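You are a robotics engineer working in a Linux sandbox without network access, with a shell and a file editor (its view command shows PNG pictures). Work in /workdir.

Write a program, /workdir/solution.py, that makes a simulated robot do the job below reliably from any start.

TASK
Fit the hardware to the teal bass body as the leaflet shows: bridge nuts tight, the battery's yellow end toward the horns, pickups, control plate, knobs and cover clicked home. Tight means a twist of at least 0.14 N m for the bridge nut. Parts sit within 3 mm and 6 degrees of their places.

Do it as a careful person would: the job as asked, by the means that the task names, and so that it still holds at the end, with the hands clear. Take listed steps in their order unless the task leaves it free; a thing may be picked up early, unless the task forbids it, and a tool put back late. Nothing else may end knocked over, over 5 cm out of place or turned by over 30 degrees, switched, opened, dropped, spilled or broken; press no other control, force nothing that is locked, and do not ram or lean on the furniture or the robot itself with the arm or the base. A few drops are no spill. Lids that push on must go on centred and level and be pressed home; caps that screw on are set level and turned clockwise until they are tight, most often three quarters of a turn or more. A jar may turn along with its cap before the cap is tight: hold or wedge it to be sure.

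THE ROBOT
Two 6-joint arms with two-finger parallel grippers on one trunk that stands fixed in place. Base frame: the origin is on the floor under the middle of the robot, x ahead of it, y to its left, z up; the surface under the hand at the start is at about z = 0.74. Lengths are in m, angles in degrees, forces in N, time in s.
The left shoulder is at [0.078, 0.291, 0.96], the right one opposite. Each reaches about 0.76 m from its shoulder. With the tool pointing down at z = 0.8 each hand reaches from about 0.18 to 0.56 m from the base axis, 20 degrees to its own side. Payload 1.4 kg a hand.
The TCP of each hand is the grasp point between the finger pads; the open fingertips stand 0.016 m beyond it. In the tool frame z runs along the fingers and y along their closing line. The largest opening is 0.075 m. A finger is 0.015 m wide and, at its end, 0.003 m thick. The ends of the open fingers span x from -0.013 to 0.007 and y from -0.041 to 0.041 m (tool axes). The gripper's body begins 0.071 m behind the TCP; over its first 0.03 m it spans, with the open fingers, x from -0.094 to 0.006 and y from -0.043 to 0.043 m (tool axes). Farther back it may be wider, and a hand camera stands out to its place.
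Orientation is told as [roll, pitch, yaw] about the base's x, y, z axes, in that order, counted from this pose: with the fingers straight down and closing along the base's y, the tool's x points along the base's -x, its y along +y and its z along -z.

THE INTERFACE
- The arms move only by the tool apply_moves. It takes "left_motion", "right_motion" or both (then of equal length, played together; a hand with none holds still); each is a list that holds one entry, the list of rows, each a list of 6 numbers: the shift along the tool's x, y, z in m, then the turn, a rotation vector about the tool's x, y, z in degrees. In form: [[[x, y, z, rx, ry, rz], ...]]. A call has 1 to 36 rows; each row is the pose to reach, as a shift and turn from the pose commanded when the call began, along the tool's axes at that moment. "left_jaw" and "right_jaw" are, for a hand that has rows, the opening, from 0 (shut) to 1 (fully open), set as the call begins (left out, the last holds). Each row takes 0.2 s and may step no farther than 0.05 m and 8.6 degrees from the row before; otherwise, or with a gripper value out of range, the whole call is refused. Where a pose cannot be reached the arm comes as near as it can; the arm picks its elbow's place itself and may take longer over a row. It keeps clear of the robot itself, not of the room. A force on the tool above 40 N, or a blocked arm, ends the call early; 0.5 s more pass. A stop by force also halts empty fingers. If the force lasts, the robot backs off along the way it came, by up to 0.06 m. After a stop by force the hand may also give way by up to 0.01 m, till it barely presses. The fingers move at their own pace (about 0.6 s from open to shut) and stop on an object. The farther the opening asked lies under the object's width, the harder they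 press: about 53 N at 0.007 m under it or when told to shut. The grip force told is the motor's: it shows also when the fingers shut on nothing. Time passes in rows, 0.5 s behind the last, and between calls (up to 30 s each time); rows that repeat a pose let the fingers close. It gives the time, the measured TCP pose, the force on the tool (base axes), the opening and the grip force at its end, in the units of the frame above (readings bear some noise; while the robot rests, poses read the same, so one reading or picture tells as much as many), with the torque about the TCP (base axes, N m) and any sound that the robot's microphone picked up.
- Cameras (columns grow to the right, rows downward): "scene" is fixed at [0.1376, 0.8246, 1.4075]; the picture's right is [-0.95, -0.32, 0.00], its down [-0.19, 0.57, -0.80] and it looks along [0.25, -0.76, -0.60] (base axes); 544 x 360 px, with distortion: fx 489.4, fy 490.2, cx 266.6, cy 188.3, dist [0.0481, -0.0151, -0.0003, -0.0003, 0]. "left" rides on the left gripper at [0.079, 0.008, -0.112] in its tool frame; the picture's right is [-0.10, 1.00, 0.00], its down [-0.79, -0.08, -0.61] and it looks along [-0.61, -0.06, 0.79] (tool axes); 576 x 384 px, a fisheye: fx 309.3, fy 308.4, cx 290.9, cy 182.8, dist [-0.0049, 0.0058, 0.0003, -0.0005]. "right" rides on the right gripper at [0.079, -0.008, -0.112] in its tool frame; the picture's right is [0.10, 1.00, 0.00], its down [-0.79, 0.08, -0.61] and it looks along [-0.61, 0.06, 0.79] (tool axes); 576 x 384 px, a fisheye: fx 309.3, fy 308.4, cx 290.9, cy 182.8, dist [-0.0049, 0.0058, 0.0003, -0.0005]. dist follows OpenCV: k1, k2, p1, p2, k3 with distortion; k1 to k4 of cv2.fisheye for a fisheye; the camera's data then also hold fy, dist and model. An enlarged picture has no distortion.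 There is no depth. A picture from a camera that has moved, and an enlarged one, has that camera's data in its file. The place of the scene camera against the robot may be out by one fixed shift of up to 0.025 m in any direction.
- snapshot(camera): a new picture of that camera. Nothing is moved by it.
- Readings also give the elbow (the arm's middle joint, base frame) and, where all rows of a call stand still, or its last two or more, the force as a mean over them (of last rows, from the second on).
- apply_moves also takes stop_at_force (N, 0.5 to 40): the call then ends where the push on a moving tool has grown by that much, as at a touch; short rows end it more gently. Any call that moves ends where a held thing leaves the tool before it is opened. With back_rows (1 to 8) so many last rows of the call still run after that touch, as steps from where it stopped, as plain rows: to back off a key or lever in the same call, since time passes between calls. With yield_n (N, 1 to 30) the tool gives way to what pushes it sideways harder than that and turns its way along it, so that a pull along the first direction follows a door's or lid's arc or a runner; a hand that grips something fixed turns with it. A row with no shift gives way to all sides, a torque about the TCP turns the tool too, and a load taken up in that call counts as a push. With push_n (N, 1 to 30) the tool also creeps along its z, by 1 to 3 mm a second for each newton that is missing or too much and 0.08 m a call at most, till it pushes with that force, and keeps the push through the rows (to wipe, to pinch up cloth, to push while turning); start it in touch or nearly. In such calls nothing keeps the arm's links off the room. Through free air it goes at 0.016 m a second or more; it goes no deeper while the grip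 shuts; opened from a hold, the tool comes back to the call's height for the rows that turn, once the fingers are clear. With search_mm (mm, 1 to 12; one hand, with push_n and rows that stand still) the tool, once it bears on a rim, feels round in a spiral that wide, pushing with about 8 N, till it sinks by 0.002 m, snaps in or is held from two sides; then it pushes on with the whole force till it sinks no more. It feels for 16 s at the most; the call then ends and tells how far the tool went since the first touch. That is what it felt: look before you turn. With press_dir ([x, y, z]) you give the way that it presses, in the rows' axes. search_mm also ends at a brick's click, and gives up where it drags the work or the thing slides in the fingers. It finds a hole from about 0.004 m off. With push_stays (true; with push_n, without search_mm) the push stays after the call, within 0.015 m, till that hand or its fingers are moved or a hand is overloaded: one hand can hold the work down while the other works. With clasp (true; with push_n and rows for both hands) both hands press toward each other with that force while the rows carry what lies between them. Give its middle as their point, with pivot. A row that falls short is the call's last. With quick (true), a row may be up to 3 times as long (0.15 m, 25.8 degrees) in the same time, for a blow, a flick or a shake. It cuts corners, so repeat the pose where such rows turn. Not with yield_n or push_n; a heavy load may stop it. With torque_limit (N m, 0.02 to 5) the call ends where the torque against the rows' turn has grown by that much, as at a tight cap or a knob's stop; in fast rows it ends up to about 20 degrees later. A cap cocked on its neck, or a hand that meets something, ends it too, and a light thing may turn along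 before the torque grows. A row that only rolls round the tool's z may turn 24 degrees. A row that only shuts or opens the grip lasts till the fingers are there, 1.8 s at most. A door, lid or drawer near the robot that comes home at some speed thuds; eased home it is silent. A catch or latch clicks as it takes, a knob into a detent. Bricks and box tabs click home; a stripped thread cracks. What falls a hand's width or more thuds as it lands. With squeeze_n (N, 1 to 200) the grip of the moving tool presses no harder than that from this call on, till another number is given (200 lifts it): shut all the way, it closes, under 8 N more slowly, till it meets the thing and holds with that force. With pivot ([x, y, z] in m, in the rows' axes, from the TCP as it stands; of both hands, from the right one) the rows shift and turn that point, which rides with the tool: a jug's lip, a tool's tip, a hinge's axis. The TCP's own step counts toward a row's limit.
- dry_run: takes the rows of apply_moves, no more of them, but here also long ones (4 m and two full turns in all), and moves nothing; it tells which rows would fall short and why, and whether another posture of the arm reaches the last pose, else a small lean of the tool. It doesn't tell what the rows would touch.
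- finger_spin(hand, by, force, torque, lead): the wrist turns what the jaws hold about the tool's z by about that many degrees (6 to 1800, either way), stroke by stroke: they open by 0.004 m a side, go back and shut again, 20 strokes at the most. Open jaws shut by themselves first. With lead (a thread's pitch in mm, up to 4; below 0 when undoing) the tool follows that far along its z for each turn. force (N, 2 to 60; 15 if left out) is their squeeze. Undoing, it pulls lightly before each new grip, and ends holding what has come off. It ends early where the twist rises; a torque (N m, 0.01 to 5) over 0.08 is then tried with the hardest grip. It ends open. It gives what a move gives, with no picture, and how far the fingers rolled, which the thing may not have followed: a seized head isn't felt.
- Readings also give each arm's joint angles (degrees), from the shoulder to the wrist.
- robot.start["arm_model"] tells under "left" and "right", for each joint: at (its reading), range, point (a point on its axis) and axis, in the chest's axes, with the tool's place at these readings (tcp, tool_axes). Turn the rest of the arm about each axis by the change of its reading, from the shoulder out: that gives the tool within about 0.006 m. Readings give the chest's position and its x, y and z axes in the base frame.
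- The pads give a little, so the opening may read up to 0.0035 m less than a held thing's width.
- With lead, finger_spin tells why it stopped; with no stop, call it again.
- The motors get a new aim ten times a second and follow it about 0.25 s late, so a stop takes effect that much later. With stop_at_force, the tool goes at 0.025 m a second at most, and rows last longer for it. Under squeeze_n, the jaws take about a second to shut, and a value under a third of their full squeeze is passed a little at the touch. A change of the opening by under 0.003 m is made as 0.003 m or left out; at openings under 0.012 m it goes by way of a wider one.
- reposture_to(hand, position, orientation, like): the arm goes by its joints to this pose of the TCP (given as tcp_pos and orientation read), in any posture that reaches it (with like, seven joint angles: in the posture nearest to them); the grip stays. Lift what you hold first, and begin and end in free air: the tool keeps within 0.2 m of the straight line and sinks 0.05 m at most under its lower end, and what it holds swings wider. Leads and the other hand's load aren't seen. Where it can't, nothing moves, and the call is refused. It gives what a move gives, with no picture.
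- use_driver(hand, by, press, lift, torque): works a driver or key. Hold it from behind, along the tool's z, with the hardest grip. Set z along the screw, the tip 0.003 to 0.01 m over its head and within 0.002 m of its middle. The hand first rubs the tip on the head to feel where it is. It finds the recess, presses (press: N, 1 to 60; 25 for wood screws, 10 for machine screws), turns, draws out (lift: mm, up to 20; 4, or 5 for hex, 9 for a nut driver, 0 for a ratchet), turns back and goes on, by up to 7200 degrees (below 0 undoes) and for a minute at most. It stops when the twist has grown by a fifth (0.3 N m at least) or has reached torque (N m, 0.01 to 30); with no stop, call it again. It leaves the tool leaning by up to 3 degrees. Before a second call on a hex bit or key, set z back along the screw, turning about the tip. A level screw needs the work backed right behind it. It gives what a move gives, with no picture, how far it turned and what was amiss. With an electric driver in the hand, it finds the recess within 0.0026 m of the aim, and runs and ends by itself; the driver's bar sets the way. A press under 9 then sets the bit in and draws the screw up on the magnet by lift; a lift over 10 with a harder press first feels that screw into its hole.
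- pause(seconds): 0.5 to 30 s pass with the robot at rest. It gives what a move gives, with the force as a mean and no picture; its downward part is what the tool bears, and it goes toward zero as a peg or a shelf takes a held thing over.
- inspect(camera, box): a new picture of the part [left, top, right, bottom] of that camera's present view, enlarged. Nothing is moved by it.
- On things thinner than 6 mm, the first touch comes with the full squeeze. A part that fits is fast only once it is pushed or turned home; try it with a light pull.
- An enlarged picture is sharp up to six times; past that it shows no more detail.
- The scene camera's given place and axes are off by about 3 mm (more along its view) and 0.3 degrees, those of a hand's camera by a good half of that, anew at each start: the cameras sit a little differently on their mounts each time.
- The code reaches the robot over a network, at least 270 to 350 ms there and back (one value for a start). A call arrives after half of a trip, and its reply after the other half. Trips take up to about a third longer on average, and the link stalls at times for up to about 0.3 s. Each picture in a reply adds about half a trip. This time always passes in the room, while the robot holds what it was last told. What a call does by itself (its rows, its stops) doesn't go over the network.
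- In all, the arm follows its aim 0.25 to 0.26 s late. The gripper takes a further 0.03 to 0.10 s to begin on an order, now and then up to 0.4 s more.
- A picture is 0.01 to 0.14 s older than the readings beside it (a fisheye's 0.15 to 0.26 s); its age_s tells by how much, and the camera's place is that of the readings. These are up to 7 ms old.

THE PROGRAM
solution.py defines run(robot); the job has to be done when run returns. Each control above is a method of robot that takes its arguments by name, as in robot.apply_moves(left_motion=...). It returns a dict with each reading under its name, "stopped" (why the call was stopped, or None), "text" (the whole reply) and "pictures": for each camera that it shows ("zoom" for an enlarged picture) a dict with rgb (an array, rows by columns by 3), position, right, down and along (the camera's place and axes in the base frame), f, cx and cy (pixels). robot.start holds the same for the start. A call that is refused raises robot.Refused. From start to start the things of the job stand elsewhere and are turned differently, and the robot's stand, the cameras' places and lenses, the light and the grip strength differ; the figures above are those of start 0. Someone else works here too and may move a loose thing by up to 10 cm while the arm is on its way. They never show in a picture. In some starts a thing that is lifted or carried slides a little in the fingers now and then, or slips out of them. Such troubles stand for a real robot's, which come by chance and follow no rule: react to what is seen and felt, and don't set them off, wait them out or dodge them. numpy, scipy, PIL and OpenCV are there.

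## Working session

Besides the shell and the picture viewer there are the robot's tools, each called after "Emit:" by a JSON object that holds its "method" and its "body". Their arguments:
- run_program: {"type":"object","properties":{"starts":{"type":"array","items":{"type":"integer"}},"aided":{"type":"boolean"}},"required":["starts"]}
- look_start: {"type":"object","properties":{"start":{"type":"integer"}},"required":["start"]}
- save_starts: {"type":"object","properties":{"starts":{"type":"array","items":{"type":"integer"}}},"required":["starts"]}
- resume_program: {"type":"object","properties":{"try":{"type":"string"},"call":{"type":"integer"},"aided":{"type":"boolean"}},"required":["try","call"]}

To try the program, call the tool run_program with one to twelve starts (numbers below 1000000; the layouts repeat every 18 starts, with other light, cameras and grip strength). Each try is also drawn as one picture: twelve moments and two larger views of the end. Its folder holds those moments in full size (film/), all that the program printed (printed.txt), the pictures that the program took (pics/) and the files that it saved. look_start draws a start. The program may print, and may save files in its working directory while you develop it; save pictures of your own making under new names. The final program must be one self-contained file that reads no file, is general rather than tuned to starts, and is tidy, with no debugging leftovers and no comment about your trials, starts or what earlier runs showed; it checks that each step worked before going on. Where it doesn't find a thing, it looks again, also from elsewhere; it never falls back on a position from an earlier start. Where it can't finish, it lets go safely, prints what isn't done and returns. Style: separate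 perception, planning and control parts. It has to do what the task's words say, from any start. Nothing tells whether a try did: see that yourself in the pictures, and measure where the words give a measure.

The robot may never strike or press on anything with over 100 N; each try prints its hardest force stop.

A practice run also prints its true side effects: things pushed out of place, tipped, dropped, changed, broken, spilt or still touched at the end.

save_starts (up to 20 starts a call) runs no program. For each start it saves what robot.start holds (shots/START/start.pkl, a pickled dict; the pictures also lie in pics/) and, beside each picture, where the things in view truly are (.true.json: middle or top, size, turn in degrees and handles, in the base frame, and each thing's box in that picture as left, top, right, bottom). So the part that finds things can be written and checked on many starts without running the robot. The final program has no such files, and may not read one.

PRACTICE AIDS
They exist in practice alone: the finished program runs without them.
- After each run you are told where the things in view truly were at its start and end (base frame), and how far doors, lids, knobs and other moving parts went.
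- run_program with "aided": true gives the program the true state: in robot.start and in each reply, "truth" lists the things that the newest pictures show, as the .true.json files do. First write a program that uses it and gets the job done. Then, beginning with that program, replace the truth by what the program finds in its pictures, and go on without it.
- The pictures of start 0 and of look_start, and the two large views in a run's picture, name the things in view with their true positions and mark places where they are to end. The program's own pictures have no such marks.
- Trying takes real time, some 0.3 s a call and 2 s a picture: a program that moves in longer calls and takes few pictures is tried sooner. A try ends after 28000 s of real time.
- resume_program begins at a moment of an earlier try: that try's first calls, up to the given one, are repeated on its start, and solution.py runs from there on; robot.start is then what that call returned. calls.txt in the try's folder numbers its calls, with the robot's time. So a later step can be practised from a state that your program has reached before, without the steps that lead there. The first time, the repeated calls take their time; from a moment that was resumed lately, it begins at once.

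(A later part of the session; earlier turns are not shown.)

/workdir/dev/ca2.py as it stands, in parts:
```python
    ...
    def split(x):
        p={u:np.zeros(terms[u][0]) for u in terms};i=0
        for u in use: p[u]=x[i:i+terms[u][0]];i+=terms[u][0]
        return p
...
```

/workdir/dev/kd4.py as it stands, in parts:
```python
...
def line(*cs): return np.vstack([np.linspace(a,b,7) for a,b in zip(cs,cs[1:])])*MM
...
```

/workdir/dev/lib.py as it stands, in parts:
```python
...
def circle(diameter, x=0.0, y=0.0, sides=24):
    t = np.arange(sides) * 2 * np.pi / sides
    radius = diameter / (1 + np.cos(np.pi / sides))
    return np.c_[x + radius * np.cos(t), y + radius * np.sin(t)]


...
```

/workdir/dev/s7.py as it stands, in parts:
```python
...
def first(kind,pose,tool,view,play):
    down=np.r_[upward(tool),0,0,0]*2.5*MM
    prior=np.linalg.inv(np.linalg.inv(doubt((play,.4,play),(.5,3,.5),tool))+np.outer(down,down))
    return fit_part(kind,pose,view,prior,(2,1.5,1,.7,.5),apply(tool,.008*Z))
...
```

```bash
cd /workdir; cat src/56_recognise.py; cat dev/st.py
```

```text
# ======================================================================================
# Perception: telling which part lies where, and how
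# ======================================================================================

class EdgeMap:
    """A picture spread over a level, as the strength of its edges in twelve directions."""

    BINS = 12

    def __init__(self, view, centre, half, cell):
        self.view, self.centre, self.cell = view, centre, cell
        self.half = int(half / cell)
        run = np.arange(-self.half, self.half + 1) * cell
        points = centre + np.stack(np.meshgrid(run, run, [0], indexing="ij"), -1)[:, :, 0]
        pixels = view.project(points)
        octave = int(np.clip(np.log2(1.5 * cell * view.scale(centre)), 0, 3))
        image = sample(view.smooth(octave), pixels)
        self.shown = (((pixels > 3) & (pixels < view.size - 4)).all(-1)
                      & (sample(view.clear().astype(np.float32), pixels) > 0.9))
        dx, dy = np.gradient(image, axis=(0, 1))
        xx, yy, xy = (dx * dx).mean(2), (dy * dy).mean(2), (dx * dy).mean(2)
        size, direction = np.sqrt(xx + yy), 0.5 * np.arctan2(2 * xy, xx - yy)
        strength = size ** 2 / (size ** 2 + (1.2 + 0.03 * image.mean(2)) ** 2)
        cells = np.stack(np.indices(size.shape)[::-1], -1)
        across = np.stack([np.sin(direction), np.cos(direction)], -1)
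        strength *= self.shown & (size >= np.maximum(sample(size, cells + across),
                                                     sample(size, cells - across)))
        self.layers = []
        for k in range(self.BINS):
            layer = (strength * np.cos(direction - k * np.pi / self.BINS) ** 8).astype(np.float32)
            for radius, share in ((3, 0.85), (3, 0.6)):
                layer = np.maximum(layer, share * cv2.dilate(layer, np.ones((radius, radius))))
            self.layers.append(np.where(self.shown, layer - 0.35, 0))
        self.layers = np.array(self.layers, np.float32)

    def best_shift(self, shape, pose, span):
        """The best score of the shape within so far of this pose, and the shift that has it."""
        eye = self.view.eye
        edges = shape.edges(apply(inverse(pose), eye))
        edges = edges[slice(None, None, max(1, len(edges.weight) // 90))]
        points = apply(pose, np.vstack([edges.points, edges.points + 1e-4 * edges.along]))
        flat = eye + (points - eye) * (self.centre[2] - eye[2]) / (points[:, 2:] - eye[2])
        flat, ahead = ((flat - self.centre)[:, :2] / self.cell + self.half).reshape(2, -1, 2)
        bins = np.round((heading(ahead - flat) + 90) / 180 * self.BINS).astype(int) % self.BINS
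        reach, side = int(span / self.cell), 2 * self.half + 1
        steps = np.arange(-reach, reach + 1)
        row, column = np.clip(np.round(flat).astype(int), reach, side - 1 - reach).T
        windows = np.lib.stride_tricks.sliding_window_view(self.layers, (len(steps),) * 2, (1, 2))
        score = np.tensordot(edges.weight / edges.weight.sum(),
                             windows[bins, row - reach, column - reach], 1)
        i, j = np.unravel_index(score.argmax(), score.shape)
        return score[i, j], np.array([steps[i], steps[j], 0]) * self.cell


@cache
def attitudes(kind, leaning):
    """Ways in which a part can lie: on its faces or, if it may lean, also tipped from them."""
    ups = np.array(kind.faces)
    if leaning:
        tips = turn(Z, np.arange(0, 360, 90)) @ turn(X, 24)
        ups = np.vstack([ups] + [(swing(Z, up) @ tips)[:, :3, 2] for up in ups])
    if kind.round:
        tilts = np.arange(0, 181, 22.5) if leaning else angle(ups, Z)
        ups = turn(Y, np.unique(tilts))[:, :3, 2]
    step = np.clip(0.35 / kind.shape.reach, 5, 15)
    found = np.zeros((0, 4, 4))
    for pose in np.vstack([turn(Z, np.arange(0, 360, step)) @ swing(up, Z) for up in ups]):
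        if (kind.turn_between(found, pose) > 3).all():
            found = np.concatenate([found, pose[None]])
    return found


def lay_down(kind, attitude, place):
    """The pose of a part that lies in this attitude with its middle over a point of the ground."""
    lowest = apply(attitude, kind.shape.hull - kind.middle)[:, 2].min()
    return shift(place - lowest * Z) @ attitude @ shift(-kind.middle)


def grounded(kind, pose):
    """This pose, moved up or down onto the table, the mat or the body if it is that near to one."""
    drops = apply(pose, kind.shape.hull)[:, 2].min() - np.array([TABLE_TOP, MAT_TOP, BODY_TOP])
    drop = min(drops, key=abs)
    return shift(0, 0, -drop) @ pose if abs(drop) < 0.005 or drops[0] < 0 else pose


def scan_poses(maps, kind, choices, span, ground, count, apart):
    """The best of these attitudes, so many degrees apart, each as a pose for every edge map."""
    tries = []
    for attitude in choices:
        pose = lay_down(kind, attitude, ground * Z)
        middle, total, poses = apply(pose, kind.middle), 0.0, []
        for edges in maps:
            ray = edges.centre - edges.view.eye
            on_ray = edges.centre + ray * (middle[2] - edges.centre[2]) / ray[2]
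            aimed = shift(on_ray - middle) @ pose
            score, move = edges.best_shift(kind.shape, aimed, span)
            total += score / len(maps)
            poses.append(shift(move) @ aimed)
        tries.append((total, poses))
    best = []
    for _, poses in sorted(tries, key=lambda entry: -entry[0]):
        if all(kind.turn_between(poses[0], other[0]) > apart for other in best):
            best.append(poses)
        if len(best) == count:
            break
    return best


def fit_views(kind, poses, views, prior, blockers):
    """Fit a part to views whose places are each a little off, from its pose in each of them.

    Returns the common pose, how sure that is, and each view's own fit.
    """
    pivot = np.mean([apply(pose, kind.middle) for pose in poses], 0)
    guess = shift(pivot) @ spin(poses[0]) @ shift(-kind.middle)
    play, degrees = np.linalg.inv(doubt(1.5, 0.3)), np.repeat([1, 180 / np.pi], 3)
    for spans in ((3, 2), (1.5, 1)):
        total, pull, centres = prior.copy(), np.zeros(6), []
        for view, start in zip(views, poses):
            fit = fit_shape(kind.shape, guess, [view], prior, spans, pivot, blockers, start)
            own = twist(shift(-pivot) @ fit.pose @ inverse(guess) @ shift(pivot)) / degrees
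            damping = np.linalg.inv(np.eye(6) + fit.information @ play)
            total += damping @ fit.information
            pull += damping @ (fit.information + prior) @ own
            centres.append(apply(fit.pose, kind.middle))
        move = np.linalg.solve(total, pull) * degrees
        common = shift(pivot) @ untwist(move) @ shift(-pivot) @ guess
        poses = [shift(centre) @ spin(common) @ shift(-kind.middle) for centre in centres]
    fits = [fit_shape(kind.shape, pose, [view], doubt(1, 0.7), (1, 0.8), apply(pose, kind.middle),
                      blockers) for view, pose in zip(views, poses)]
    return common, total, fits


def tones(view, points, octave=0):
    """Brightness, warmth and greenness (logarithms) with which these points show."""
    red, green, blue = np.moveaxis(np.log(sample(view.smooth(octave), view.project(points)) + 4),
                                   -1, 0)
    return (red + green + blue) / 3, red - blue, green - (red + blue) / 2


# The brightness against the ground, the warmth and the greenness that each material can show.
TONES = {"black": ((-3, -0.12), (-0.35, 0.8), (-0.07, 0.16)),
         "cream": ((-0.45, 1.2), (-0.2, 0.4), (0.005, 0.11)),
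         "brass": ((-2, 1.5), (0.3, 3), (0.12, 1)), "yellow": ((-2, 1), (0.3, 3), (0.12, 1)),
         "blue": ((-2, 0.5), (-1.5, -0.25), (-0.35, -0.06)),
         "chrome": ((-1, 1.5), (-0.4, 0.8), (-0.1, 0.13)),
         "steel": ((-1, 1), (-0.35, 0.5), (-0.08, 0.08))}


def colour_match(view, kind, pose, blockers, floor=0.0):
    """The share of a part's faces that show their material's colour, the worst counting most."""
    points, owner = kind.shape.faces(apply(inverse(pose), view.eye))
    points = apply(pose, points)
    ring = apply(pose, kind.middle) + layers(circle(kind.size + 0.016), -0.01)
    ring[:, 2] = ring[:, 2].clip(floor)
    shown, ring = view.shows(points, 3, blockers), ring[view.shows(ring, 3, blockers)]
    if shown.sum() < 8 or not len(ring):
        return 0.0
    light, warm, _ = tones(view, ring)
    seen = np.array(tones(view, points[shown])).T - [np.median(light + 0.6 * (warm < -0.3)), 0, 0]
    materials = np.array([solid.material for solid in kind.shape.solids])[owner[shown]]
    limits = np.array([TONES[material] for material in materials])
    right = ((seen > limits[..., 0]) & (seen < limits[..., 1])).all(1)
    return min((right[materials == m].sum() + 1) / ((materials == m).sum() + 1) for m in materials)


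def markedness(view, kind, pose):
    """How plainly the top shows its marks: above zero if they are there, below if it is blank."""
    lines = MM * np.vstack([np.linspace(mark.points, np.roll(mark.points, 1, 0), 12).reshape(-1, 3)
                            for mark in kind.shape.marks])
    facing = unit(apply(inverse(pose), view.eye) - lines.mean(0))[2]
    if facing < 0.25:
        return 0.0
    half = np.ptp(kind.shape.hull, axis=0)[:2] / 2 - (1.5 + 0.5 / facing) * MM
    grid = np.stack(np.meshgrid(*(np.arange(-h, h, 0.3 * MM) for h in half), lines[:1, 2],
                                indexing="ij"), -1)[:, :, 0]
    if view.shows(apply(pose, lines)).mean() < 0.9:
        return 0.0
    patch = np.log(sample(view.smooth(0), view.project(apply(pose, grid))) + 10)
    slope = np.gradient(cv2.GaussianBlur(patch, (0, 0), 1.2), axis=1)
    busy = ((slope - cv2.GaussianBlur(slope, (0, 0), 6)) ** 2).sum(2) + 1e-9
    near = cKDTree(lines).query(grid)[0] < MM
    ratio = busy[near].mean() / busy[~near & near.any(1)[:, None]].mean()
    return np.clip(np.log(ratio) - 0.8, -0.8, 1.2)


@dataclass(eq=False)
class Finding:
    """A part as some views show it. Evidence is the length of edge (m) that speaks for it."""
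    kind: Kind
    pose: np.ndarray
    views: list
    poses: list
    support: float
    colour: float
    evidence: float
    sureness: float = np.inf

    @property
    def credible(self):
        return self.support > 0.45 and self.colour > 0.4 and self.evidence > 0.45 * self.kind.size

    @property
    def core(self):
        """Points well within the part."""
        return apply(self.pose, (self.kind.shape.skin + self.kind.middle) / 2)

    def settle_alias(self):
        """Of the poses with the same outline, take the one that puts the marks where they are."""
        middle = self.kind.middle
        aliases = shift(middle) @ self.kind.aliases @ shift(-middle)
        if len(aliases) > 1:
            scores = np.array([sum(markedness(view, self.kind, pose @ alias)
                                   for view, pose in zip(self.views, self.poses))
                               for alias in aliases])
            best = np.argmax(scores + 0.1 * (np.arange(len(scores)) == 0))
            upright = aliases[:, 2, 2] * aliases[best, 2, 2] > 0
            self.sureness = scores[best] - scores[~upright].max()
            self.pose = self.pose @ aliases[best]
            self.poses = [pose @ aliases[best] for pose in self.poses]


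def weigh(kind, poses, views, prior, terrain, top):
    """Fit a part, and judge the result; it should rest on the terrain, at that level at most."""
    blockers = [(terrain, np.eye(4), 0.0)]
    pose, _, fits = fit_views(kind, poses, views, prior, blockers)
    length = sum(fit.length for fit in fits)
    borne = sum(fit.length * fit.support for fit in fits)
    colour = max(colour_match(view, kind, fit.pose, blockers) for view, fit in zip(views, fits))
    hull = apply(pose, kind.shape.hull)
    grounds = np.minimum(terrain.height(hull, 0.004), top)
    afloat = max((hull[:, 2] - grounds).min(), TABLE_TOP - hull[:, 2].min(), 0)
    likely = min(1, 0.3 + colour) / (1 + (afloat / 0.012) ** 4)
    return Finding(kind, pose, views, [fit.pose for fit in fits],
                   min(fit.support for fit in fits), colour,
                   likely * (borne - 0.3 * length) / len(views))


NUDGES = turn(np.array(list(product((-7, 0, 7), repeat=3))))


def recognise(kind, views, point, span, terrain):
    """The pose near a point in which a part of this kind best explains the views."""
    top = BODY_TOP if point[2] > BODY_TOP - 0.005 else MAT_TOP
    grounds = terrain.height(point + layers(circle(kind.size / 2 + 2 * span, sides=8), 0))
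    grounds = np.clip(grounds, TABLE_TOP if top == MAT_TOP else top, top)
    ground, even = (grounds.min() + grounds.max()) / 2, grounds.min() > top - 0.002
    maps = [EdgeMap(view, view.ground(view.project(point), ground + 0.012),
                    span + 0.62 * kind.size + 0.01, max(0.55 * MM, kind.size / 110))
            for view in views]

    def best_of(choices, count, apart, rotation):
        prior = doubt((10, 10, 3 if even else 6), rotation)
        return max((weigh(kind, poses, views, prior, terrain, top)
                    for poses in scan_poses(maps, kind, choices, span, ground, count, apart)),
                   key=lambda finding: finding.evidence)

    best = best_of(attitudes(kind, False), 4, 12, (1, 1, 8))
    if best.support < (0.5 if even else 0.72) and best.colour > 0.15:
        leaning = best_of(attitudes(kind, True), 5, 25, 12)
        nudged = best_of(NUDGES @ spin(leaning.pose), 3, 5, 6)
        best = max(best, leaning, nudged, key=lambda f: f.evidence * (1 if f is best else 0.9))
    best.settle_alias()
    return best


import sys;sys.path.insert(0,'/workdir/dev')
from util import *
import __main__,lib;__main__.__dict__.update(vars(lib))
exec(open('/workdir/dev/d_base.py').read())
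def state(t):
    f=sorted(glob.glob('/workdir/dev/states/%s_*'%t),key=os.path.getmtime)[-1]
    with open(f,'rb') as fh:
        start,n=pickle.load(fh);u=U(fh);u.robot=None;b,_=u.load()
    vars(b).setdefault("brink",b.mat[0,3]-.198);b.settle(b.body,b.mat);return b
def pit(t): return int(round(np.degrees(np.arcsin(t[2,0]))))
def hmap(T,centre=None,half=.12,scale=4,pts=None,top=.81):
    h=T.heights;im=cv2.applyColorMap((np.clip((h-.735)/(top-.735),0,1)*255).astype(np.uint8),cv2.COLORMAP_TURBO)[...,::-1]
    if centre is None: centre,half,scale=np.array([.45,0,0]),np.array([.35,.62,0]),2
    (x0,y0),(x1,y1)=(T.GRID.index(centre+s*np.array(half)) for s in(-1,1))
    im=cv2.resize(np.ascontiguousarray(im[x0:x1,y0:y1]),None,fx=scale,fy=scale,interpolation=cv2.INTER_NEAREST)
    for p in ([] if pts is None else pts):
        c=((p[:2]-T.GRID.LOW)/T.GRID.cell-[x0,y0])*scale;cv2.circle(im,(int(c[1]),int(c[0])),1,(255,255,255),-1)
    return im[::-1,::-1]
def show(c): return '%s c%.1f w%.0f o%.0f %d>%d %s'%(c.hand,c.cost,c.width*1e3,c.opening*1e3,pit(c.pick),pit(c.place),'' if c.rest is None else (c.rest[:3,3]*1e3).round())
def load_view(b,run,name):
    d=json.load(open(f'/workdir/runs/{run}/pics/{name}.json'));d['rgb']=cv2.imread(f'/workdir/runs/{run}/pics/{name}.png')[...,::-1].copy()
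    hand=name.split('_')[1];arm=b.arms[hand];v=View(d)
    told=inverse(arm.mount)@arm.lens.pose
    v.hand,v.read,v.white=hand,v.pose@inverse(told),arm.white;v.local=arm.lens.pose
    q=arm.kinematics.ideal.solve(v.read);v.pose=arm.kinematics.forward(q+arm.kinematics.error(q))@v.local
    v.blockers=[(shape,inverse(v.local)@pose) for shape,pose in hand_solids(OPEN)]
    return v
def snaps(run,lo=0,hi=1e9):
    n=[os.path.basename(f)[:-4] for f in glob.glob(f'/workdir/runs/{run}/pics/*.png') if 'zoom' not in f and 'scene' not in f]
    return sorted([x for x in n if lo<=int(x.split('_')[0])<=hi],key=lambda x:int(x.split('_')[0]))
def ld(f):
    d,bl,it=pickle.load(open(f,'rb'));v=View.__new__(View);vars(v).update(d);v.cache={}
    v.blockers=[(s,p) for (s,_),p in zip(hand_solids(OPEN),bl)];return v,it
```

```bash
cd /workdir; grep -n "== battery cover" runs/047_start78/log.txt; awk '/== battery cover/{f=1} f' runs/047_start78/log.txt | cut -c1-170 | head -90
```

```text
249:== battery cover 0
276:== battery cover 0
306:== battery cover 0
== battery cover 0
  study [1132|1605] battery cover (531 -307 758) T0 s0.85 n 2 sup 0.80 col 1.00 sure 9.0
  plan [1132|1607] right  c1.6 r1.4 w32 o42 -8>-7 
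  sight (0.7 3.2 0.1) 0.5 deg sup 0.84
  held (0.6 -0.3 0.9 -0.1 0.5 0.1) 0.84 w30.7
   aim off (-0.2 1.5 10.7 0.4 -0.3 0.7) held (0.3 -0.2 0.9 -0.0 -0.5 -0.1) 0.66 seat (0.3 -0.4 -0.1) 0.63 0.71
   aim off (0.2 0.5 5.7 0.1 0.0 -0.1) held (0.1 0.3 0.3 -0.1 0.0 0.1) 0.64 seat (0.2 -0.2 -0.0) 0.64 0.74
   aim off (2.0 0.7 -1.2 -1.1 -0.3 -0.1) held (-0.2 -0.4 -0.9 0.1 0.9 -0.1) 0.70 seat (0.1 -0.9 -0.5) 0.64 0.74
   aim off (0.9 0.4 -0.8 -0.3 -0.1 -0.1) held (-0.0 0.1 -0.1 0.0 0.1 -0.0) 0.70 seat (-1.3 -0.6 -0.3) 0.64 0.75
   aim off (-1.2 0.6 -0.5 0.5 0.2 0.1) held (0.2 0.1 0.8 0.0 -0.8 0.1) 0.74 seat (-0.9 -0.6 -0.5) 0.65 0.78
   aim off (-0.8 0.5 -0.0 0.2 -0.0 -0.1) held (-0.0 0.0 -0.2 -0.1 0.1 0.2) 0.64 seat (-0.3 -1.2 -0.6) 0.64 0.76
   aim off (-0.6 -0.4 0.0 0.3 -0.1 0.3) held (0.1 0.0 0.4 0.1 -0.2 -0.2) 0.71 seat (-0.8 -0.7 -0.6) 0.65 0.77
   aim off (-0.3 -1.1 0.8 -0.9 0.4 0.1) held (-0.2 0.2 -0.6 0.0 0.5 -0.1) 0.70 seat (-0.5 -0.9 -0.5) 0.64 0.77
   aim off (-0.6 -0.1 -0.3 -0.1 0.0 -0.1) held (-0.1 -0.5 -0.3 0.0 0.0 -0.1) 0.71 seat (-0.4 -0.9 -0.5) 0.64 0.77
   aim off (0.7 2.5 -1.8 3.2 -0.1 -0.4) held (0.9 0.3 1.8 0.2 -2.7 0.5) 0.71 seat (-0.2 -1.0 -0.5) 0.65 0.77
   aim off (-0.2 -1.1 2.3 -1.3 0.4 0.0) held (-0.2 -0.2 -0.5 -0.1 0.5 -0.1) 0.71 seat (-0.8 -0.4 -0.6) 0.63 0.76
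   aim off (-2.3 1.1 -0.7 0.2 0.1 0.1) held (0.1 0.4 -0.0 -0.1 -0.1 0.1) 0.67 seat (-0.9 -0.6 -0.6) 0.66 0.76
   aim off (-0.5 1.0 -1.2 -1.9 0.4 0.3) held (-2.5 -0.5 1.5 -0.0 2.1 -0.3) 0.70 seat (0.7 -1.2 -0.8) 0.64 0.77
   aim off (1.1 0.6 -1.0 -0.0 0.0 -0.3) held (0.0 0.7 0.0 0.0 0.1 0.0) 0.69 seat (-0.4 -1.1 -0.7) 0.64 0.77
   aim off (-1.0 -0.7 -0.4 -0.2 0.0 -0.0) held (-0.0 -0.2 0.1 0.0 0.1 -0.0) 0.69 seat (-0.3 -1.2 -0.4) 0.64 0.77
   aim off (2.3 -2.3 0.3 -0.2 0.2 0.4) held (-0.1 -0.1 -0.3 -0.0 -0.0 -0.0) 0.70 seat (-0.2 -1.2 -0.5) 0.65 0.76
   aim off (0.2 2.0 -1.9 2.6 -0.7 -0.5) held (1.1 0.1 2.3 0.5 -2.3 0.4) 0.69 seat (-0.1 -0.3 -1.0) 0.66 0.75
   aim off (-1.1 -0.4 0.4 -2.5 0.4 0.5) held (-2.7 0.0 0.6 -0.3 2.3 -0.4) 0.71 seat (0.2 -1.0 -0.5) 0.65 0.76
   aim off (1.3 -0.4 -1.1 -0.4 0.4 -0.2) held (0.1 0.4 0.1 -0.1 -0.1 -0.0) 0.71 seat (-1.0 -0.7 -0.5) 0.64 0.76
  TROUBLE [1265|1754] the battery cover does not come down on the rim of its seat
  held (-0.2 -0.2 -0.6 -0.2 -0.3 0.1) 0.84 w30.7
Trying again: the battery cover does not come down on the rim of its seat.
== battery cover 0
  study [1288|1777] battery cover (533 -305 758) T0 s0.85 n 2 sup 0.81 col 1.00 sure 9.0
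  plan [1288|1777] right  c3.1 r1.4 w63 o74 -8>-8 
  sight (2.0 -0.3 0.1) 0.5 deg sup 0.85
  held (0.5 0.4 0.1 -0.2 0.0 -0.2) 0.84 w62.4
   aim off (-0.1 -1.7 15.6 -0.3 0.2 0.1) held (0.1 -0.7 0.2 -0.2 -0.4 -0.0) 0.68 seat (0.9 0.7 -0.5) 0.68 0.56
   aim off (0.9 -0.9 3.8 -0.1 -1.1 -0.1) held (0.0 -0.3 0.2 -0.0 -0.7 -0.0) 0.76 seat (0.3 1.5 -0.1) 0.73 0.77
   aim off (-0.0 1.1 -1.6 -0.8 1.5 0.1) held (-0.0 0.2 0.4 0.5 1.2 0.6) 0.67 seat (0.0 0.0 -0.5) 0.79 0.00
   aim off (1.2 -2.3 -1.7 -1.2 -2.4 -0.2) held (1.1 -0.9 1.1 0.5 -2.5 0.1) 0.68 seat (-0.6 1.2 -0.4) 0.76 0.00
   aim off (-0.7 -2.1 1.6 0.5 1.6 0.5) held (0.6 -1.3 -0.8 -0.2 2.2 -0.3) 0.67 seat (-0.7 0.9 -0.3) 0.78 0.00
   aim off (0.2 0.6 -0.2 -0.3 -0.3 -0.2) held (0.2 -0.5 -0.6 -0.1 0.3 0.0) 0.68 seat (-0.6 0.6 -0.3) 0.74 0.80
   aim off (-1.6 -0.3 1.6 -0.4 -0.1 0.3) held (0.4 0.4 -1.5 0.1 0.0 0.3) 0.68 seat (-0.9 1.0 -0.4) 0.75 0.00
   aim off (-0.1 -1.0 -0.1 -0.7 -2.8 0.0) held (0.6 0.5 -0.2 0.2 -2.6 0.1) 0.69 seat (-0.9 0.6 -0.4) 0.75 0.00
   aim off (-0.4 1.4 0.8 -0.5 -0.1 0.1) held (0.2 0.4 0.1 0.2 0.3 0.1) 0.69 seat (-0.8 0.9 -0.5) 0.75 0.00
   aim off (-0.9 -1.3 0.9 -0.4 0.0 0.2) held (-0.1 0.4 -1.3 -0.0 0.5 -0.0) 0.68 seat (-1.2 1.1 -0.2) 0.77 0.00
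   aim off (5.5 2.1 -3.2 -0.5 -7.5 -0.2) held (-1.3 -0.5 3.8 -0.1 -7.1 -0.3) 0.76 seat (-0.0 0.2 -0.5) 0.70 0.60
   aim off (-0.3 1.7 0.4 -0.0 -0.2 0.4) held (-0.1 0.7 0.1 -0.1 0.1 0.0) 0.70 seat (-1.0 1.2 -0.2) 0.78 0.00
   aim off (-0.6 -1.4 0.4 0.5 2.2 0.1) held (-0.4 0.5 -0.5 -0.3 2.7 -0.5) 0.69 seat (-1.0 0.7 -0.2) 0.80 0.00
   aim off (1.0 3.1 -1.1 0.2 1.3 0.0) held (0.0 -0.0 0.2 -0.4 1.7 -0.3) 0.68 seat (-0.4 0.8 -0.2) 0.75 0.00
   aim off (0.6 0.6 -1.1 0.3 -3.6 0.0) held (0.5 0.4 0.8 -0.3 -3.0 -0.2) 0.72 seat (-0.4 0.6 -0.3) 0.78 0.00
   aim off (2.6 -0.8 1.2 -0.2 -2.8 -0.9) held (-0.1 0.1 -1.0 -0.1 -2.3 0.3) 0.77 seat (-1.0 0.6 -0.5) 0.76 0.77
   aim off (-1.9 -3.0 -0.2 0.2 0.0 0.5) held (-0.7 -1.5 1.0 0.2 0.3 0.1) 0.59 seat (-1.5 0.9 0.1) 0.80 0.00
   aim off (-0.5 0.1 0.2 -0.0 2.5 0.0) held (-0.4 1.0 -0.4 -0.2 2.7 -0.2) 0.67 seat (-0.8 1.1 -0.1) 0.80 0.00
   aim off (1.3 0.8 -1.9 -0.5 0.6 0.0) held (0.1 0.5 1.0 0.0 1.2 0.1) 0.69 seat (-1.1 1.0 -0.3) 0.78 0.00
   aim off (-3.5 -0.1 0.3 -0.2 -0.6 -0.5) held (0.1 0.3 -0.3 0.1 -0.2 0.1) 0.52 seat (-1.2 1.1 -0.1) 0.78 0.00
   aim off (0.0 -1.8 -0.0 -0.2 0.1 0.2) held (0.1 -0.2 0.2 0.1 0.3 0.1) 0.70 seat (-0.7 1.0 -0.0) 0.77 0.00
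   aim off (0.2 2.0 0.2 -0.2 2.2 0.1) held (-0.1 0.1 -0.4 0.0 2.4 -0.1) 0.66 seat (-0.8 0.9 -0.2) 0.76 0.00
  TROUBLE [1440|1943] the battery cover does not enter its seat
  held (-2.7 0.6 0.9 -0.2 2.8 0.0) 0.84 w62.2
Trying again: the battery cover does not enter its seat.
== battery cover 0
  study [1461|1962] battery cover (537 -304 758) T0 s0.85 n 2 sup 0.83 col 1.00 sure 9.0
  plan [1461|1965] right  c5.9 r1.3 w32 o42 -15>-15 
  sight (0.1 2.7 0.1) 0.6 deg sup 0.84
  held (0.5 -0.2 0.5 -0.1 0.0 0.1) 0.84 w30.9
   aim off (1.6 -3.2 9.5 -0.7 0.1 0.1) held (0.6 -0.2 2.2 0.2 0.2 -0.3) 0.70 seat (-1.6 0.1 -0.4) 0.61 0.77
   aim off (0.7 -0.0 5.5 0.2 -0.1 -0.3) held (-0.0 -0.3 -0.3 0.1 -0.3 -0.0) 0.71 seat (0.0 0.1 -0.2) 0.64 0.77
   aim off (-0.7 1.1 -1.7 -0.1 0.1 -0.1) held (0.0 0.2 -0.0 -0.1 0.1 0.1) 0.62 seat (0.2 -0.3 -0.4) 0.62 0.74
   aim off (-0.3 -0.3 -4.9 0.2 -0.2 0.3) held (0.3 0.2 0.8 0.2 -0.6 0.1) 0.69 seat (1.0 -1.1 -0.4) 0.60 0.72
   bear 10 (0.6 -0.7 0.4) 0.1 deg F (0 1 10)
   ! [1494|2000]  ['heard: snap']
   bear 18 (0.3 -1.2 -1.0) 0.4 deg F (1 -0 17)
  measure [1500|2006] -0.4 col 0.89 [([0.237, -0.015, 0.798], 0)]
CHECKPOINT battery cover call 1501 t 3181.1
== saddle 0
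  measure [1503|2008] -0.1 col 0.88 [([0.357, -0.078, 0.806], 0)]
== saddle 1
  measure [1505|2010] 1.3 col 1.00 [([0.339, -0.078, 0.806], 0)]
== saddle 2
  measure [1507|2013] 0.0 col 1.00 [([0.32, -0.077, 0.806], 0)]
== saddle 3
  measure [1509|2015] -0.2 col 0.92 [([0.3, -0.076, 0.806], 0)]
All hardware is fitted.
```

```bash
cd /workdir; ls runs/047_start78/ | grep "^o_" | tail -90 | tr '\n' ' '; cat dev/mo2.py
```

```text
o_130_study.png o_131_sight.png o_132_held.png o_133_aim.png o_134_aim.png o_135_aim.png o_136_meas.png o_137_study.png o_138_sight.png o_139_trouble.png o_140_study.png o_141_sight.png o_142_held.png o_143_aim.png o_144_aim.png o_145_aim.png o_146_meas.png o_147_study.png o_148_sight.png o_149_held.png o_150_aim.png o_151_aim.png o_152_aim.png o_153_aim.png o_154_aim.png o_155_aim.png o_156_meas.png o_157_study.png o_158_sight.png o_159_held.png o_160_aim.png o_161_aim.png o_162_aim.png o_163_aim.png o_164_aim.png o_165_aim.png o_166_aim.png o_167_aim.png o_168_aim.png o_169_aim.png o_170_aim.png o_171_aim.png o_172_aim.png o_173_aim.png o_174_aim.png o_175_aim.png o_176_aim.png o_177_aim.png o_178_aim.png o_179_trouble.png o_180_held.png o_181_study.png o_182_sight.png o_183_held.png o_184_aim.png o_185_aim.png o_186_aim.png o_187_aim.png o_188_aim.png o_189_aim.png o_190_aim.png o_191_aim.png o_192_aim.png o_193_aim.png o_194_aim.png o_195_aim.png o_196_aim.png o_197_aim.png o_198_aim.png o_199_aim.png o_200_aim.png o_201_aim.png o_202_aim.png o_203_aim.png o_204_aim.png o_205_aim.png o_206_trouble.png o_207_held.png o_208_study.png o_209_sight.png o_210_held.png o_211_aim.png o_212_aim.png o_213_aim.png o_214_aim.png o_215_meas.png o_216_meas.png o_217_meas.png o_218_meas.png o_219_meas.png import sys,glob,cv2,numpy as np
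fs=[f for p in sys.argv[3:] for f in sorted(glob.glob(p))];n=int(sys.argv[1]);s=int(sys.argv[2])
ims=[]
for f in fs:
    i=cv2.imread(f);k=s/max(i.shape[:2]);i=cv2.resize(i,None,fx=k,fy=k,interpolation=cv2.INTER_AREA);o=np.zeros((s,s,3),np.uint8);o[:i.shape[0],:i.shape[1]]=i[:s,:s];ims.append(o)
while len(ims)%n: ims.append(ims[0]*0)
cv2.imwrite('/tmp/a.png',np.vstack([np.hstack(ims[i:i+n]) for i in range(0,len(ims),n)]));print(len(fs))
```

```bash
cd /workdir/runs/047_start78; python3 ../../dev/mo2.py 3 576 o_159_held.png o_161_aim.png o_164_aim.png o_168_aim.png o_169_aim.png o_186_aim.png
```

```text
6
```

View /tmp/a.png

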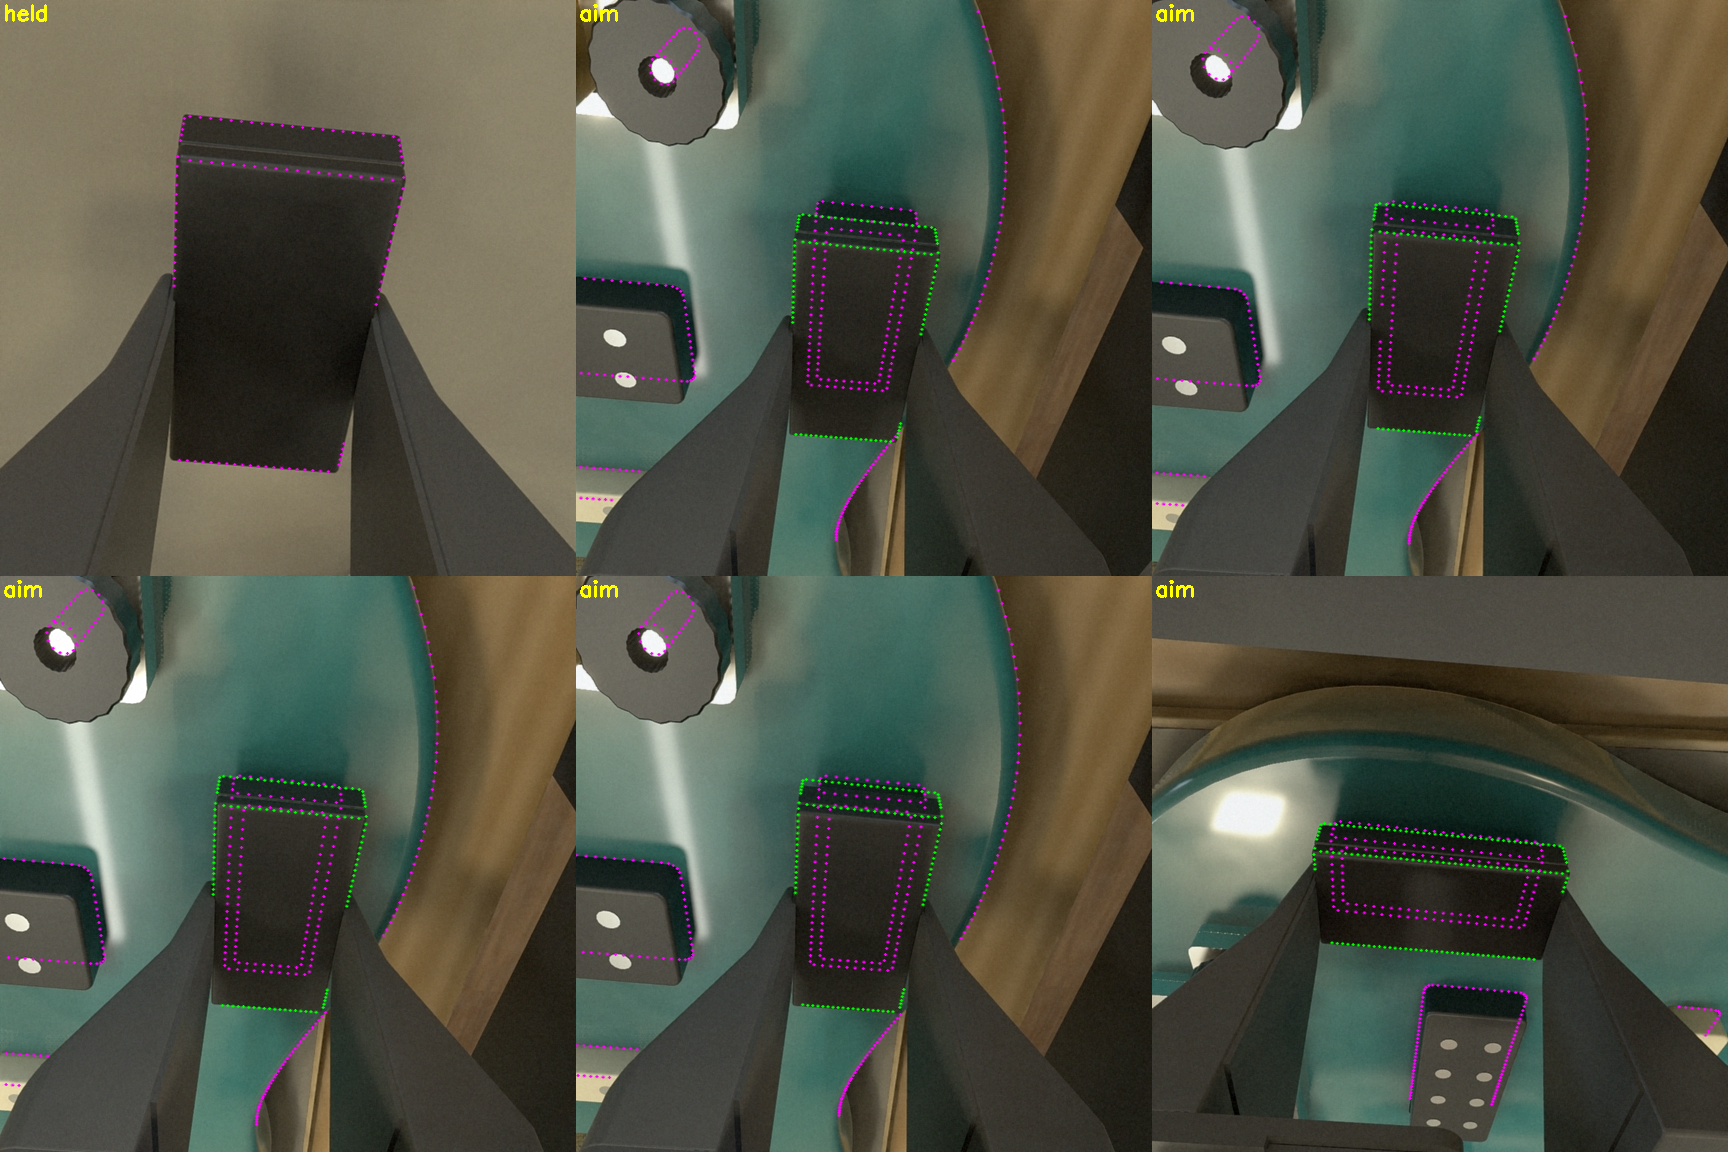

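```bash
cd /workdir; cat > dev/s8.py <<'EOF'
import glob,re,collections,sys
H=collections.defaultdict(list)
for f in sorted(glob.glob('runs/04[4-9]_*/log.txt')+glob.glob('runs/0[5-9]*_*/log.txt')):
    if len(sys.argv)>1 and not any(f.startswith('runs/'+a) for a in sys.argv[1:]): continue
    kind=None;n=0
    for l in open(f):
        if l.startswith('=='): kind=l[3:].rsplit(' ',1)[0];n=0
        if l.startswith('   aim'): n+=1
        if n and (l.startswith('  measure') or 'TROUBLE' in l):
            H[kind].append(('%d'%(n-2))+('!' if 'TROUBLE' in l else ''));n=0
for k,v in H.items(): print(k,' '.join(v))
EOF
python3 dev/s8.py; for f in runs/04[4-7]_*/log.txt; do echo $f $(grep -c "All hardware" $f); grep "TROUBLE" $f | cut -c1-110 | head -12; done
```

```text
wide pickup 1 2 2 1 1 1 1 1 1 1 1 1 1 1 1 1 1 1 1 3 1 1 1 2
slim pickup 1 1 2 1 2 1 1 3 1 2 1 1 1 2 1 1 1 1 1 1 1 1 1 1
bridge 1 2 1 1 1 1 1 1 1 2 1 1 1 1 1 1 1 1 1 1 1 2 1 1
bridge nut 1 9 3 3 1 1 1 4 1 1 1 1 1 1 1 1 3 1 1 3 1 1 1 1 1 20! 9 1 1 3 3 1 1 1 3 1 3 1 3 3 1 1 1 1 1 3 1 1 1
saddle 20! 1 1 4 2 1 2 1 1 1 1 1 1 2 1 1 5 1 1 1 2 1 1 2 1 1 1 1 2 2 1 2 1 1 1 1 1 1 1 2 1 1 1 1 2 1 1 2 2 1 1 1 5 1 1 2 1 1 1 1 1 1 1 1 1 3 2 1 1 2 1 1 1 1 7 1 1 1 3 2 1 2 2 1 1 1 1 1 1 1 1 1
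control plate 1 1 1 1 1 1 1 1 3 1 3 4 1 1 1 1 1 1 1 3 2 1
knob 1 1 2 1 1 4 1 1 1 1 1 1 1 1 1 1 1 1 1 1 1 1 1 1 1 1 2 1 1 1 1 1 1 1 1 1 2 1 2 1 2 1 1 1 1 1 20! 1 1 1 1 1 3 1 1 2 1 1 1 1 1 1 1 1 1 1
battery 1 1 1 1 1 1 1 1 1 1 1 1 13! 20! 1 1 1 1 1 2 4 1
battery cover 11 3 3 3 9 1 3 5 11 2 1 1 17 2 2 3 17! 4 3 17! 20! 2 7
runs/044_start52/log.txt 1
  TROUBLE [758|1264] the saddle does not enter its seat
runs/044_start53/log.txt 1
runs/044_start54/log.txt 1
  TROUBLE [272|520] the left arm was stopped: stopped in row 6 (left hand): the held thing left the tool; the 
  TROUBLE [496|862] the bridge nut is not in the fingers as it should be
  TROUBLE [516|883] the bridge nut is not where it was
  TROUBLE [750|1219] the left hand is held up on its way down
  TROUBLE [906|1405] the control plate is not in the fingers as it should be
runs/044_start68/log.txt 1
  TROUBLE [687|1029] the saddle does not lie as it did
  TROUBLE [705|1052] the saddle does not lie as it did
  TROUBLE [751|1130] the saddle is not where it was
  TROUBLE [775|1187] the saddle does not lie as it did
  TROUBLE [821|1267] the saddle does not lie as it did
  TROUBLE [841|1297] the saddle does not lie as it did
runs/044_start69/log.txt 1
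runs/044_start79/log.txt 0
  TROUBLE [622|1081] the saddle is not in the fingers as it should be
  TROUBLE [706|1192] the saddle does not lie as it did
  TROUBLE [722|1242] the saddle does not lie as it did
  TROUBLE [741|1302] the saddle does not lie as it did
  TROUBLE [767|1375] the left hand is held up on its way down
  TROUBLE [778|1429] the saddle does not lie as it did
  TROUBLE [794|1492] the saddle does not lie as it did
  TROUBLE [807|1545] no way to take the saddle to its seat
  TROUBLE [811|1594] no way to take the saddle to its seat
  TROUBLE [815|1643] no way to take the saddle to its seat
  TROUBLE [820|1691] no way to take the saddle to its seat
  TROUBLE [825|1733] no way to take the saddle to its seat
runs/045_start55/log.txt 0
  TROUBLE [621|1123] no clear way for the left arm
  TROUBLE [623|1131] no clear way for the left arm
  TROUBLE [625|1141] no clear way for the left arm
  TROUBLE [627|1148] no clear way for the left arm
  TROUBLE [629|1155] no clear way for the left arm
  TROUBLE [631|1164] no clear way for the left arm
  TROUBLE [633|1170] no clear way for the left arm
  TROUBLE [635|1174] no clear way for the left arm
  TROUBLE [637|1179] no clear way for the left arm
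  TROUBLE [639|1183] no clear way for the left arm
  TROUBLE [641|1188] no clear way for the left arm
  TROUBLE [643|1193] no clear way for the left arm
runs/045_start58/log.txt 1
  TROUBLE [814|1168] the knob does not lie as it did
runs/045_start59/log.txt 1
  TROUBLE [829|1251] the control plate is not in the fingers as it should be
runs/045_start64/log.txt 1
  TROUBLE [288|590] the left arm was stopped: stopped in row 5 (left hand): the held thing left the tool; the 
  TROUBLE [675|1049] the saddle does not lie as it did
  TROUBLE [692|1063] the saddle is not where it was
runs/045_start86/log.txt 1
  TROUBLE [634|946] the saddle does not show in the fingers
runs/045_start97/log.txt 1
runs/046_start56/log.txt 1
  TROUBLE [626|869] the bridge nut does not enter its seat
  TROUBLE [1094|1317] the knob is not where it was
  TROUBLE [1320|1557] the battery cover does not lie as it did
runs/046_start57/log.txt 1
runs/046_start60/log.txt 1
  TROUBLE [452|672] the bridge nut does not show in the fingers
  TROUBLE [835|1093] the saddle is not where it was
  TROUBLE [877|1156] the saddle is not where it was
  TROUBLE [925|1225] the saddle is not where it was
  TROUBLE [969|1289] the saddle is not where it was
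  TROUBLE [1011|1357] the saddle is not where it was
  TROUBLE [1053|1426] the saddle is not where it was
  TROUBLE [1096|1500] the saddle is not where it was
  TROUBLE [1164|1575] the saddle does not lie as it did
  TROUBLE [1383|1767] the right hand is held up on its way down
  TROUBLE [1392|1776] the knob does not lie as it did
  TROUBLE [1568|1913] the seat of the battery does not show
runs/046_start63/log.txt 0
  TROUBLE [347|545] the bridge nut is not where it was
  TROUBLE [909|1161] the knob is not in its seat
  TROUBLE [923|1176] the knob is not where it was
  TROUBLE [1093|1396] a knob is not to be found
  TROUBLE [1162|1518] a knob is not to be found
  TROUBLE [1280|1776] a knob is not to be found
  TROUBLE [1398|2035] a knob is not to be found
  TROUBLE [1483|2188] a knob is not to be found
  TROUBLE [1575|2453] a knob is not to be found
  TROUBLE [1677|2690] a knob is not to be found
  TROUBLE [1759|2842] a knob is not to be found
  TROUBLE [1847|3017] a knob is not to be found
runs/046_start73/log.txt 1
runs/046_start76/log.txt 1
  TROUBLE [1061|1262] the knob does not enter its seat
runs/047_start115/log.txt 1
runs/047_start116/log.txt 1
  TROUBLE [782|1195] the saddle is not where it was
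  TROUBLE [1299|1834] the battery cover does not come down on the rim of its seat
runs/047_start122/log.txt 1
runs/047_start78/log.txt 1
  TROUBLE [345|715] the bridge nut is not between the fingers
  TROUBLE [911|1368] the knob does not lie as it did
  TROUBLE [1013|1483] a pose is out of reach
  TROUBLE [1265|1754] the battery cover does not come down on the rim of its seat
  TROUBLE [1440|1943] the battery cover does not enter its seat
runs/047_start81/log.txt 1
runs/047_start94/log.txt 0
  TROUBLE [279|619] the left arm was stopped: stopped in row 4 (left hand): the held thing left the tool; the 
  TROUBLE [848|1290] the right arm was stopped: stopped in row 5 (right hand): the held thing left the tool; t
  TROUBLE [1048|1699] a knob is not to be found
  TROUBLE [1163|1946] a knob is not to be found
  TROUBLE [1274|2258] a knob is not to be found
```

```bash
cd /workdir; cat > dev/s9.py <<'EOF'
import glob,re,collections,sys,numpy as np,cv2
K=sys.argv[1]
F=[];S=[];first=[]
for f in sorted(glob.glob('runs/04[1-9]_*/log.txt')+glob.glob('runs/0[5-9]*_*/log.txt')):
    kind=None;rows=[]
    for l in open(f):
        if l.startswith('=='): kind=l[3:].rsplit(' ',1)[0];rows=[]
        if l.startswith('   aim') and kind==K:
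            rows.append([float(x) for x in re.search(r'off \(([^)]*)\)',l).group(1).split()])
        if rows and (l.startswith('  measure') or 'TROUBLE' in l):
            r=np.array(rows[2:])
            if len(r):
                first.append(r[0])
                if 'TROUBLE' in l: F+=list(r)
                else: F+=list(r[:-1]);S.append(r[-1])
            rows=[]
F=np.array(F);S=np.array(S);first=np.array(first)
np.set_printoptions(suppress=True,precision=1,linewidth=160)
print(S);print('first rms',np.sqrt((first**2).mean(0)),'fail n',len(F),'succ rms',np.sqrt((S**2).mean(0)))
im=np.full((600,600,3),255,np.uint8)
for k in range(-3,4):
    cv2.line(im,(300+90*k,0),(300+90*k,600),(220,220,220));cv2.line(im,(0,300+90*k),(600,300+90*k),(220,220,220))
for R,c in((F,(0,0,255)),(S,(0,160,0))):
    for r in R: cv2.circle(im,(int(300+90*r[0]),int(300-90*r[1])),4,c,-1)
cv2.imwrite('/tmp/a.png',im)
EOF
python3 dev/s9.py "battery cover"
```

```text
[[ 0.2  0.8 -8.5  0.5 -0.3  0.3]
 [-0.3  0.1 -7.1  0.1  0.3  0.3]
 [-0.1 -1.6 -5.3 -0.8  0.   0.5]
 [-0.3 -2.  -6.4  0.5  0.2  0.2]
 [ 0.   0.1 -7.6  1.   0.2  0.1]
 [-0.  -0.8 -7.1  0.4  0.2  0.1]
 [ 0.3  1.  -7.6  2.2  0.3  0.4]
 [-0.5 -0.1 -6.5 -0.2  0.   0.1]
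 [-0.3 -0.3 -6.5 -0.7  0.4  0. ]
 [-0.3 -0.4 -6.8  0.9 -0.3 -0.1]
 [ 0.8  0.3 -7.2 -0.1  0.2  0.1]
 [ 0.3 -0.9 -6.6  0.7  0.3 -0.2]
 [-0.2 -1.7 -6.3 -0.7  0.1 -0.3]
 [-0.3 -1.  -6.5 -0.3 -0.3  0.2]
 [ 0.5 -1.7 -7.9 -0.7 -0.4 -0.1]
 [ 0.1  0.8 -7.9  0.7  0.1 -0.1]
 [-0.1  0.9 -7.7  0.8  0.6  0.2]
 [ 0.8 -0.  -8.1  0.4 -6.   0.4]
 [ 0.1  1.4 -5.3 -0.   0.1  0.2]
 [-0.2  0.2 -6.5 -0.2 -0.1  0.3]
 [-0.3 -0.5 -8.2 -0.4  0.  -0.6]
 [-0.2 -0.1 -6.9  0.2 -0.3  0.2]
 [-0.3 -0.3 -4.9  0.2 -0.2  0.3]
 [-0.2 -0.3 -6.7  0.3 -0.2  0.3]]
first rms [0.9 1.3 2.8 0.7 0.5 0.2] fail n 169 succ rms [0.3 0.9 7.  0.7 1.3 0.3]
```

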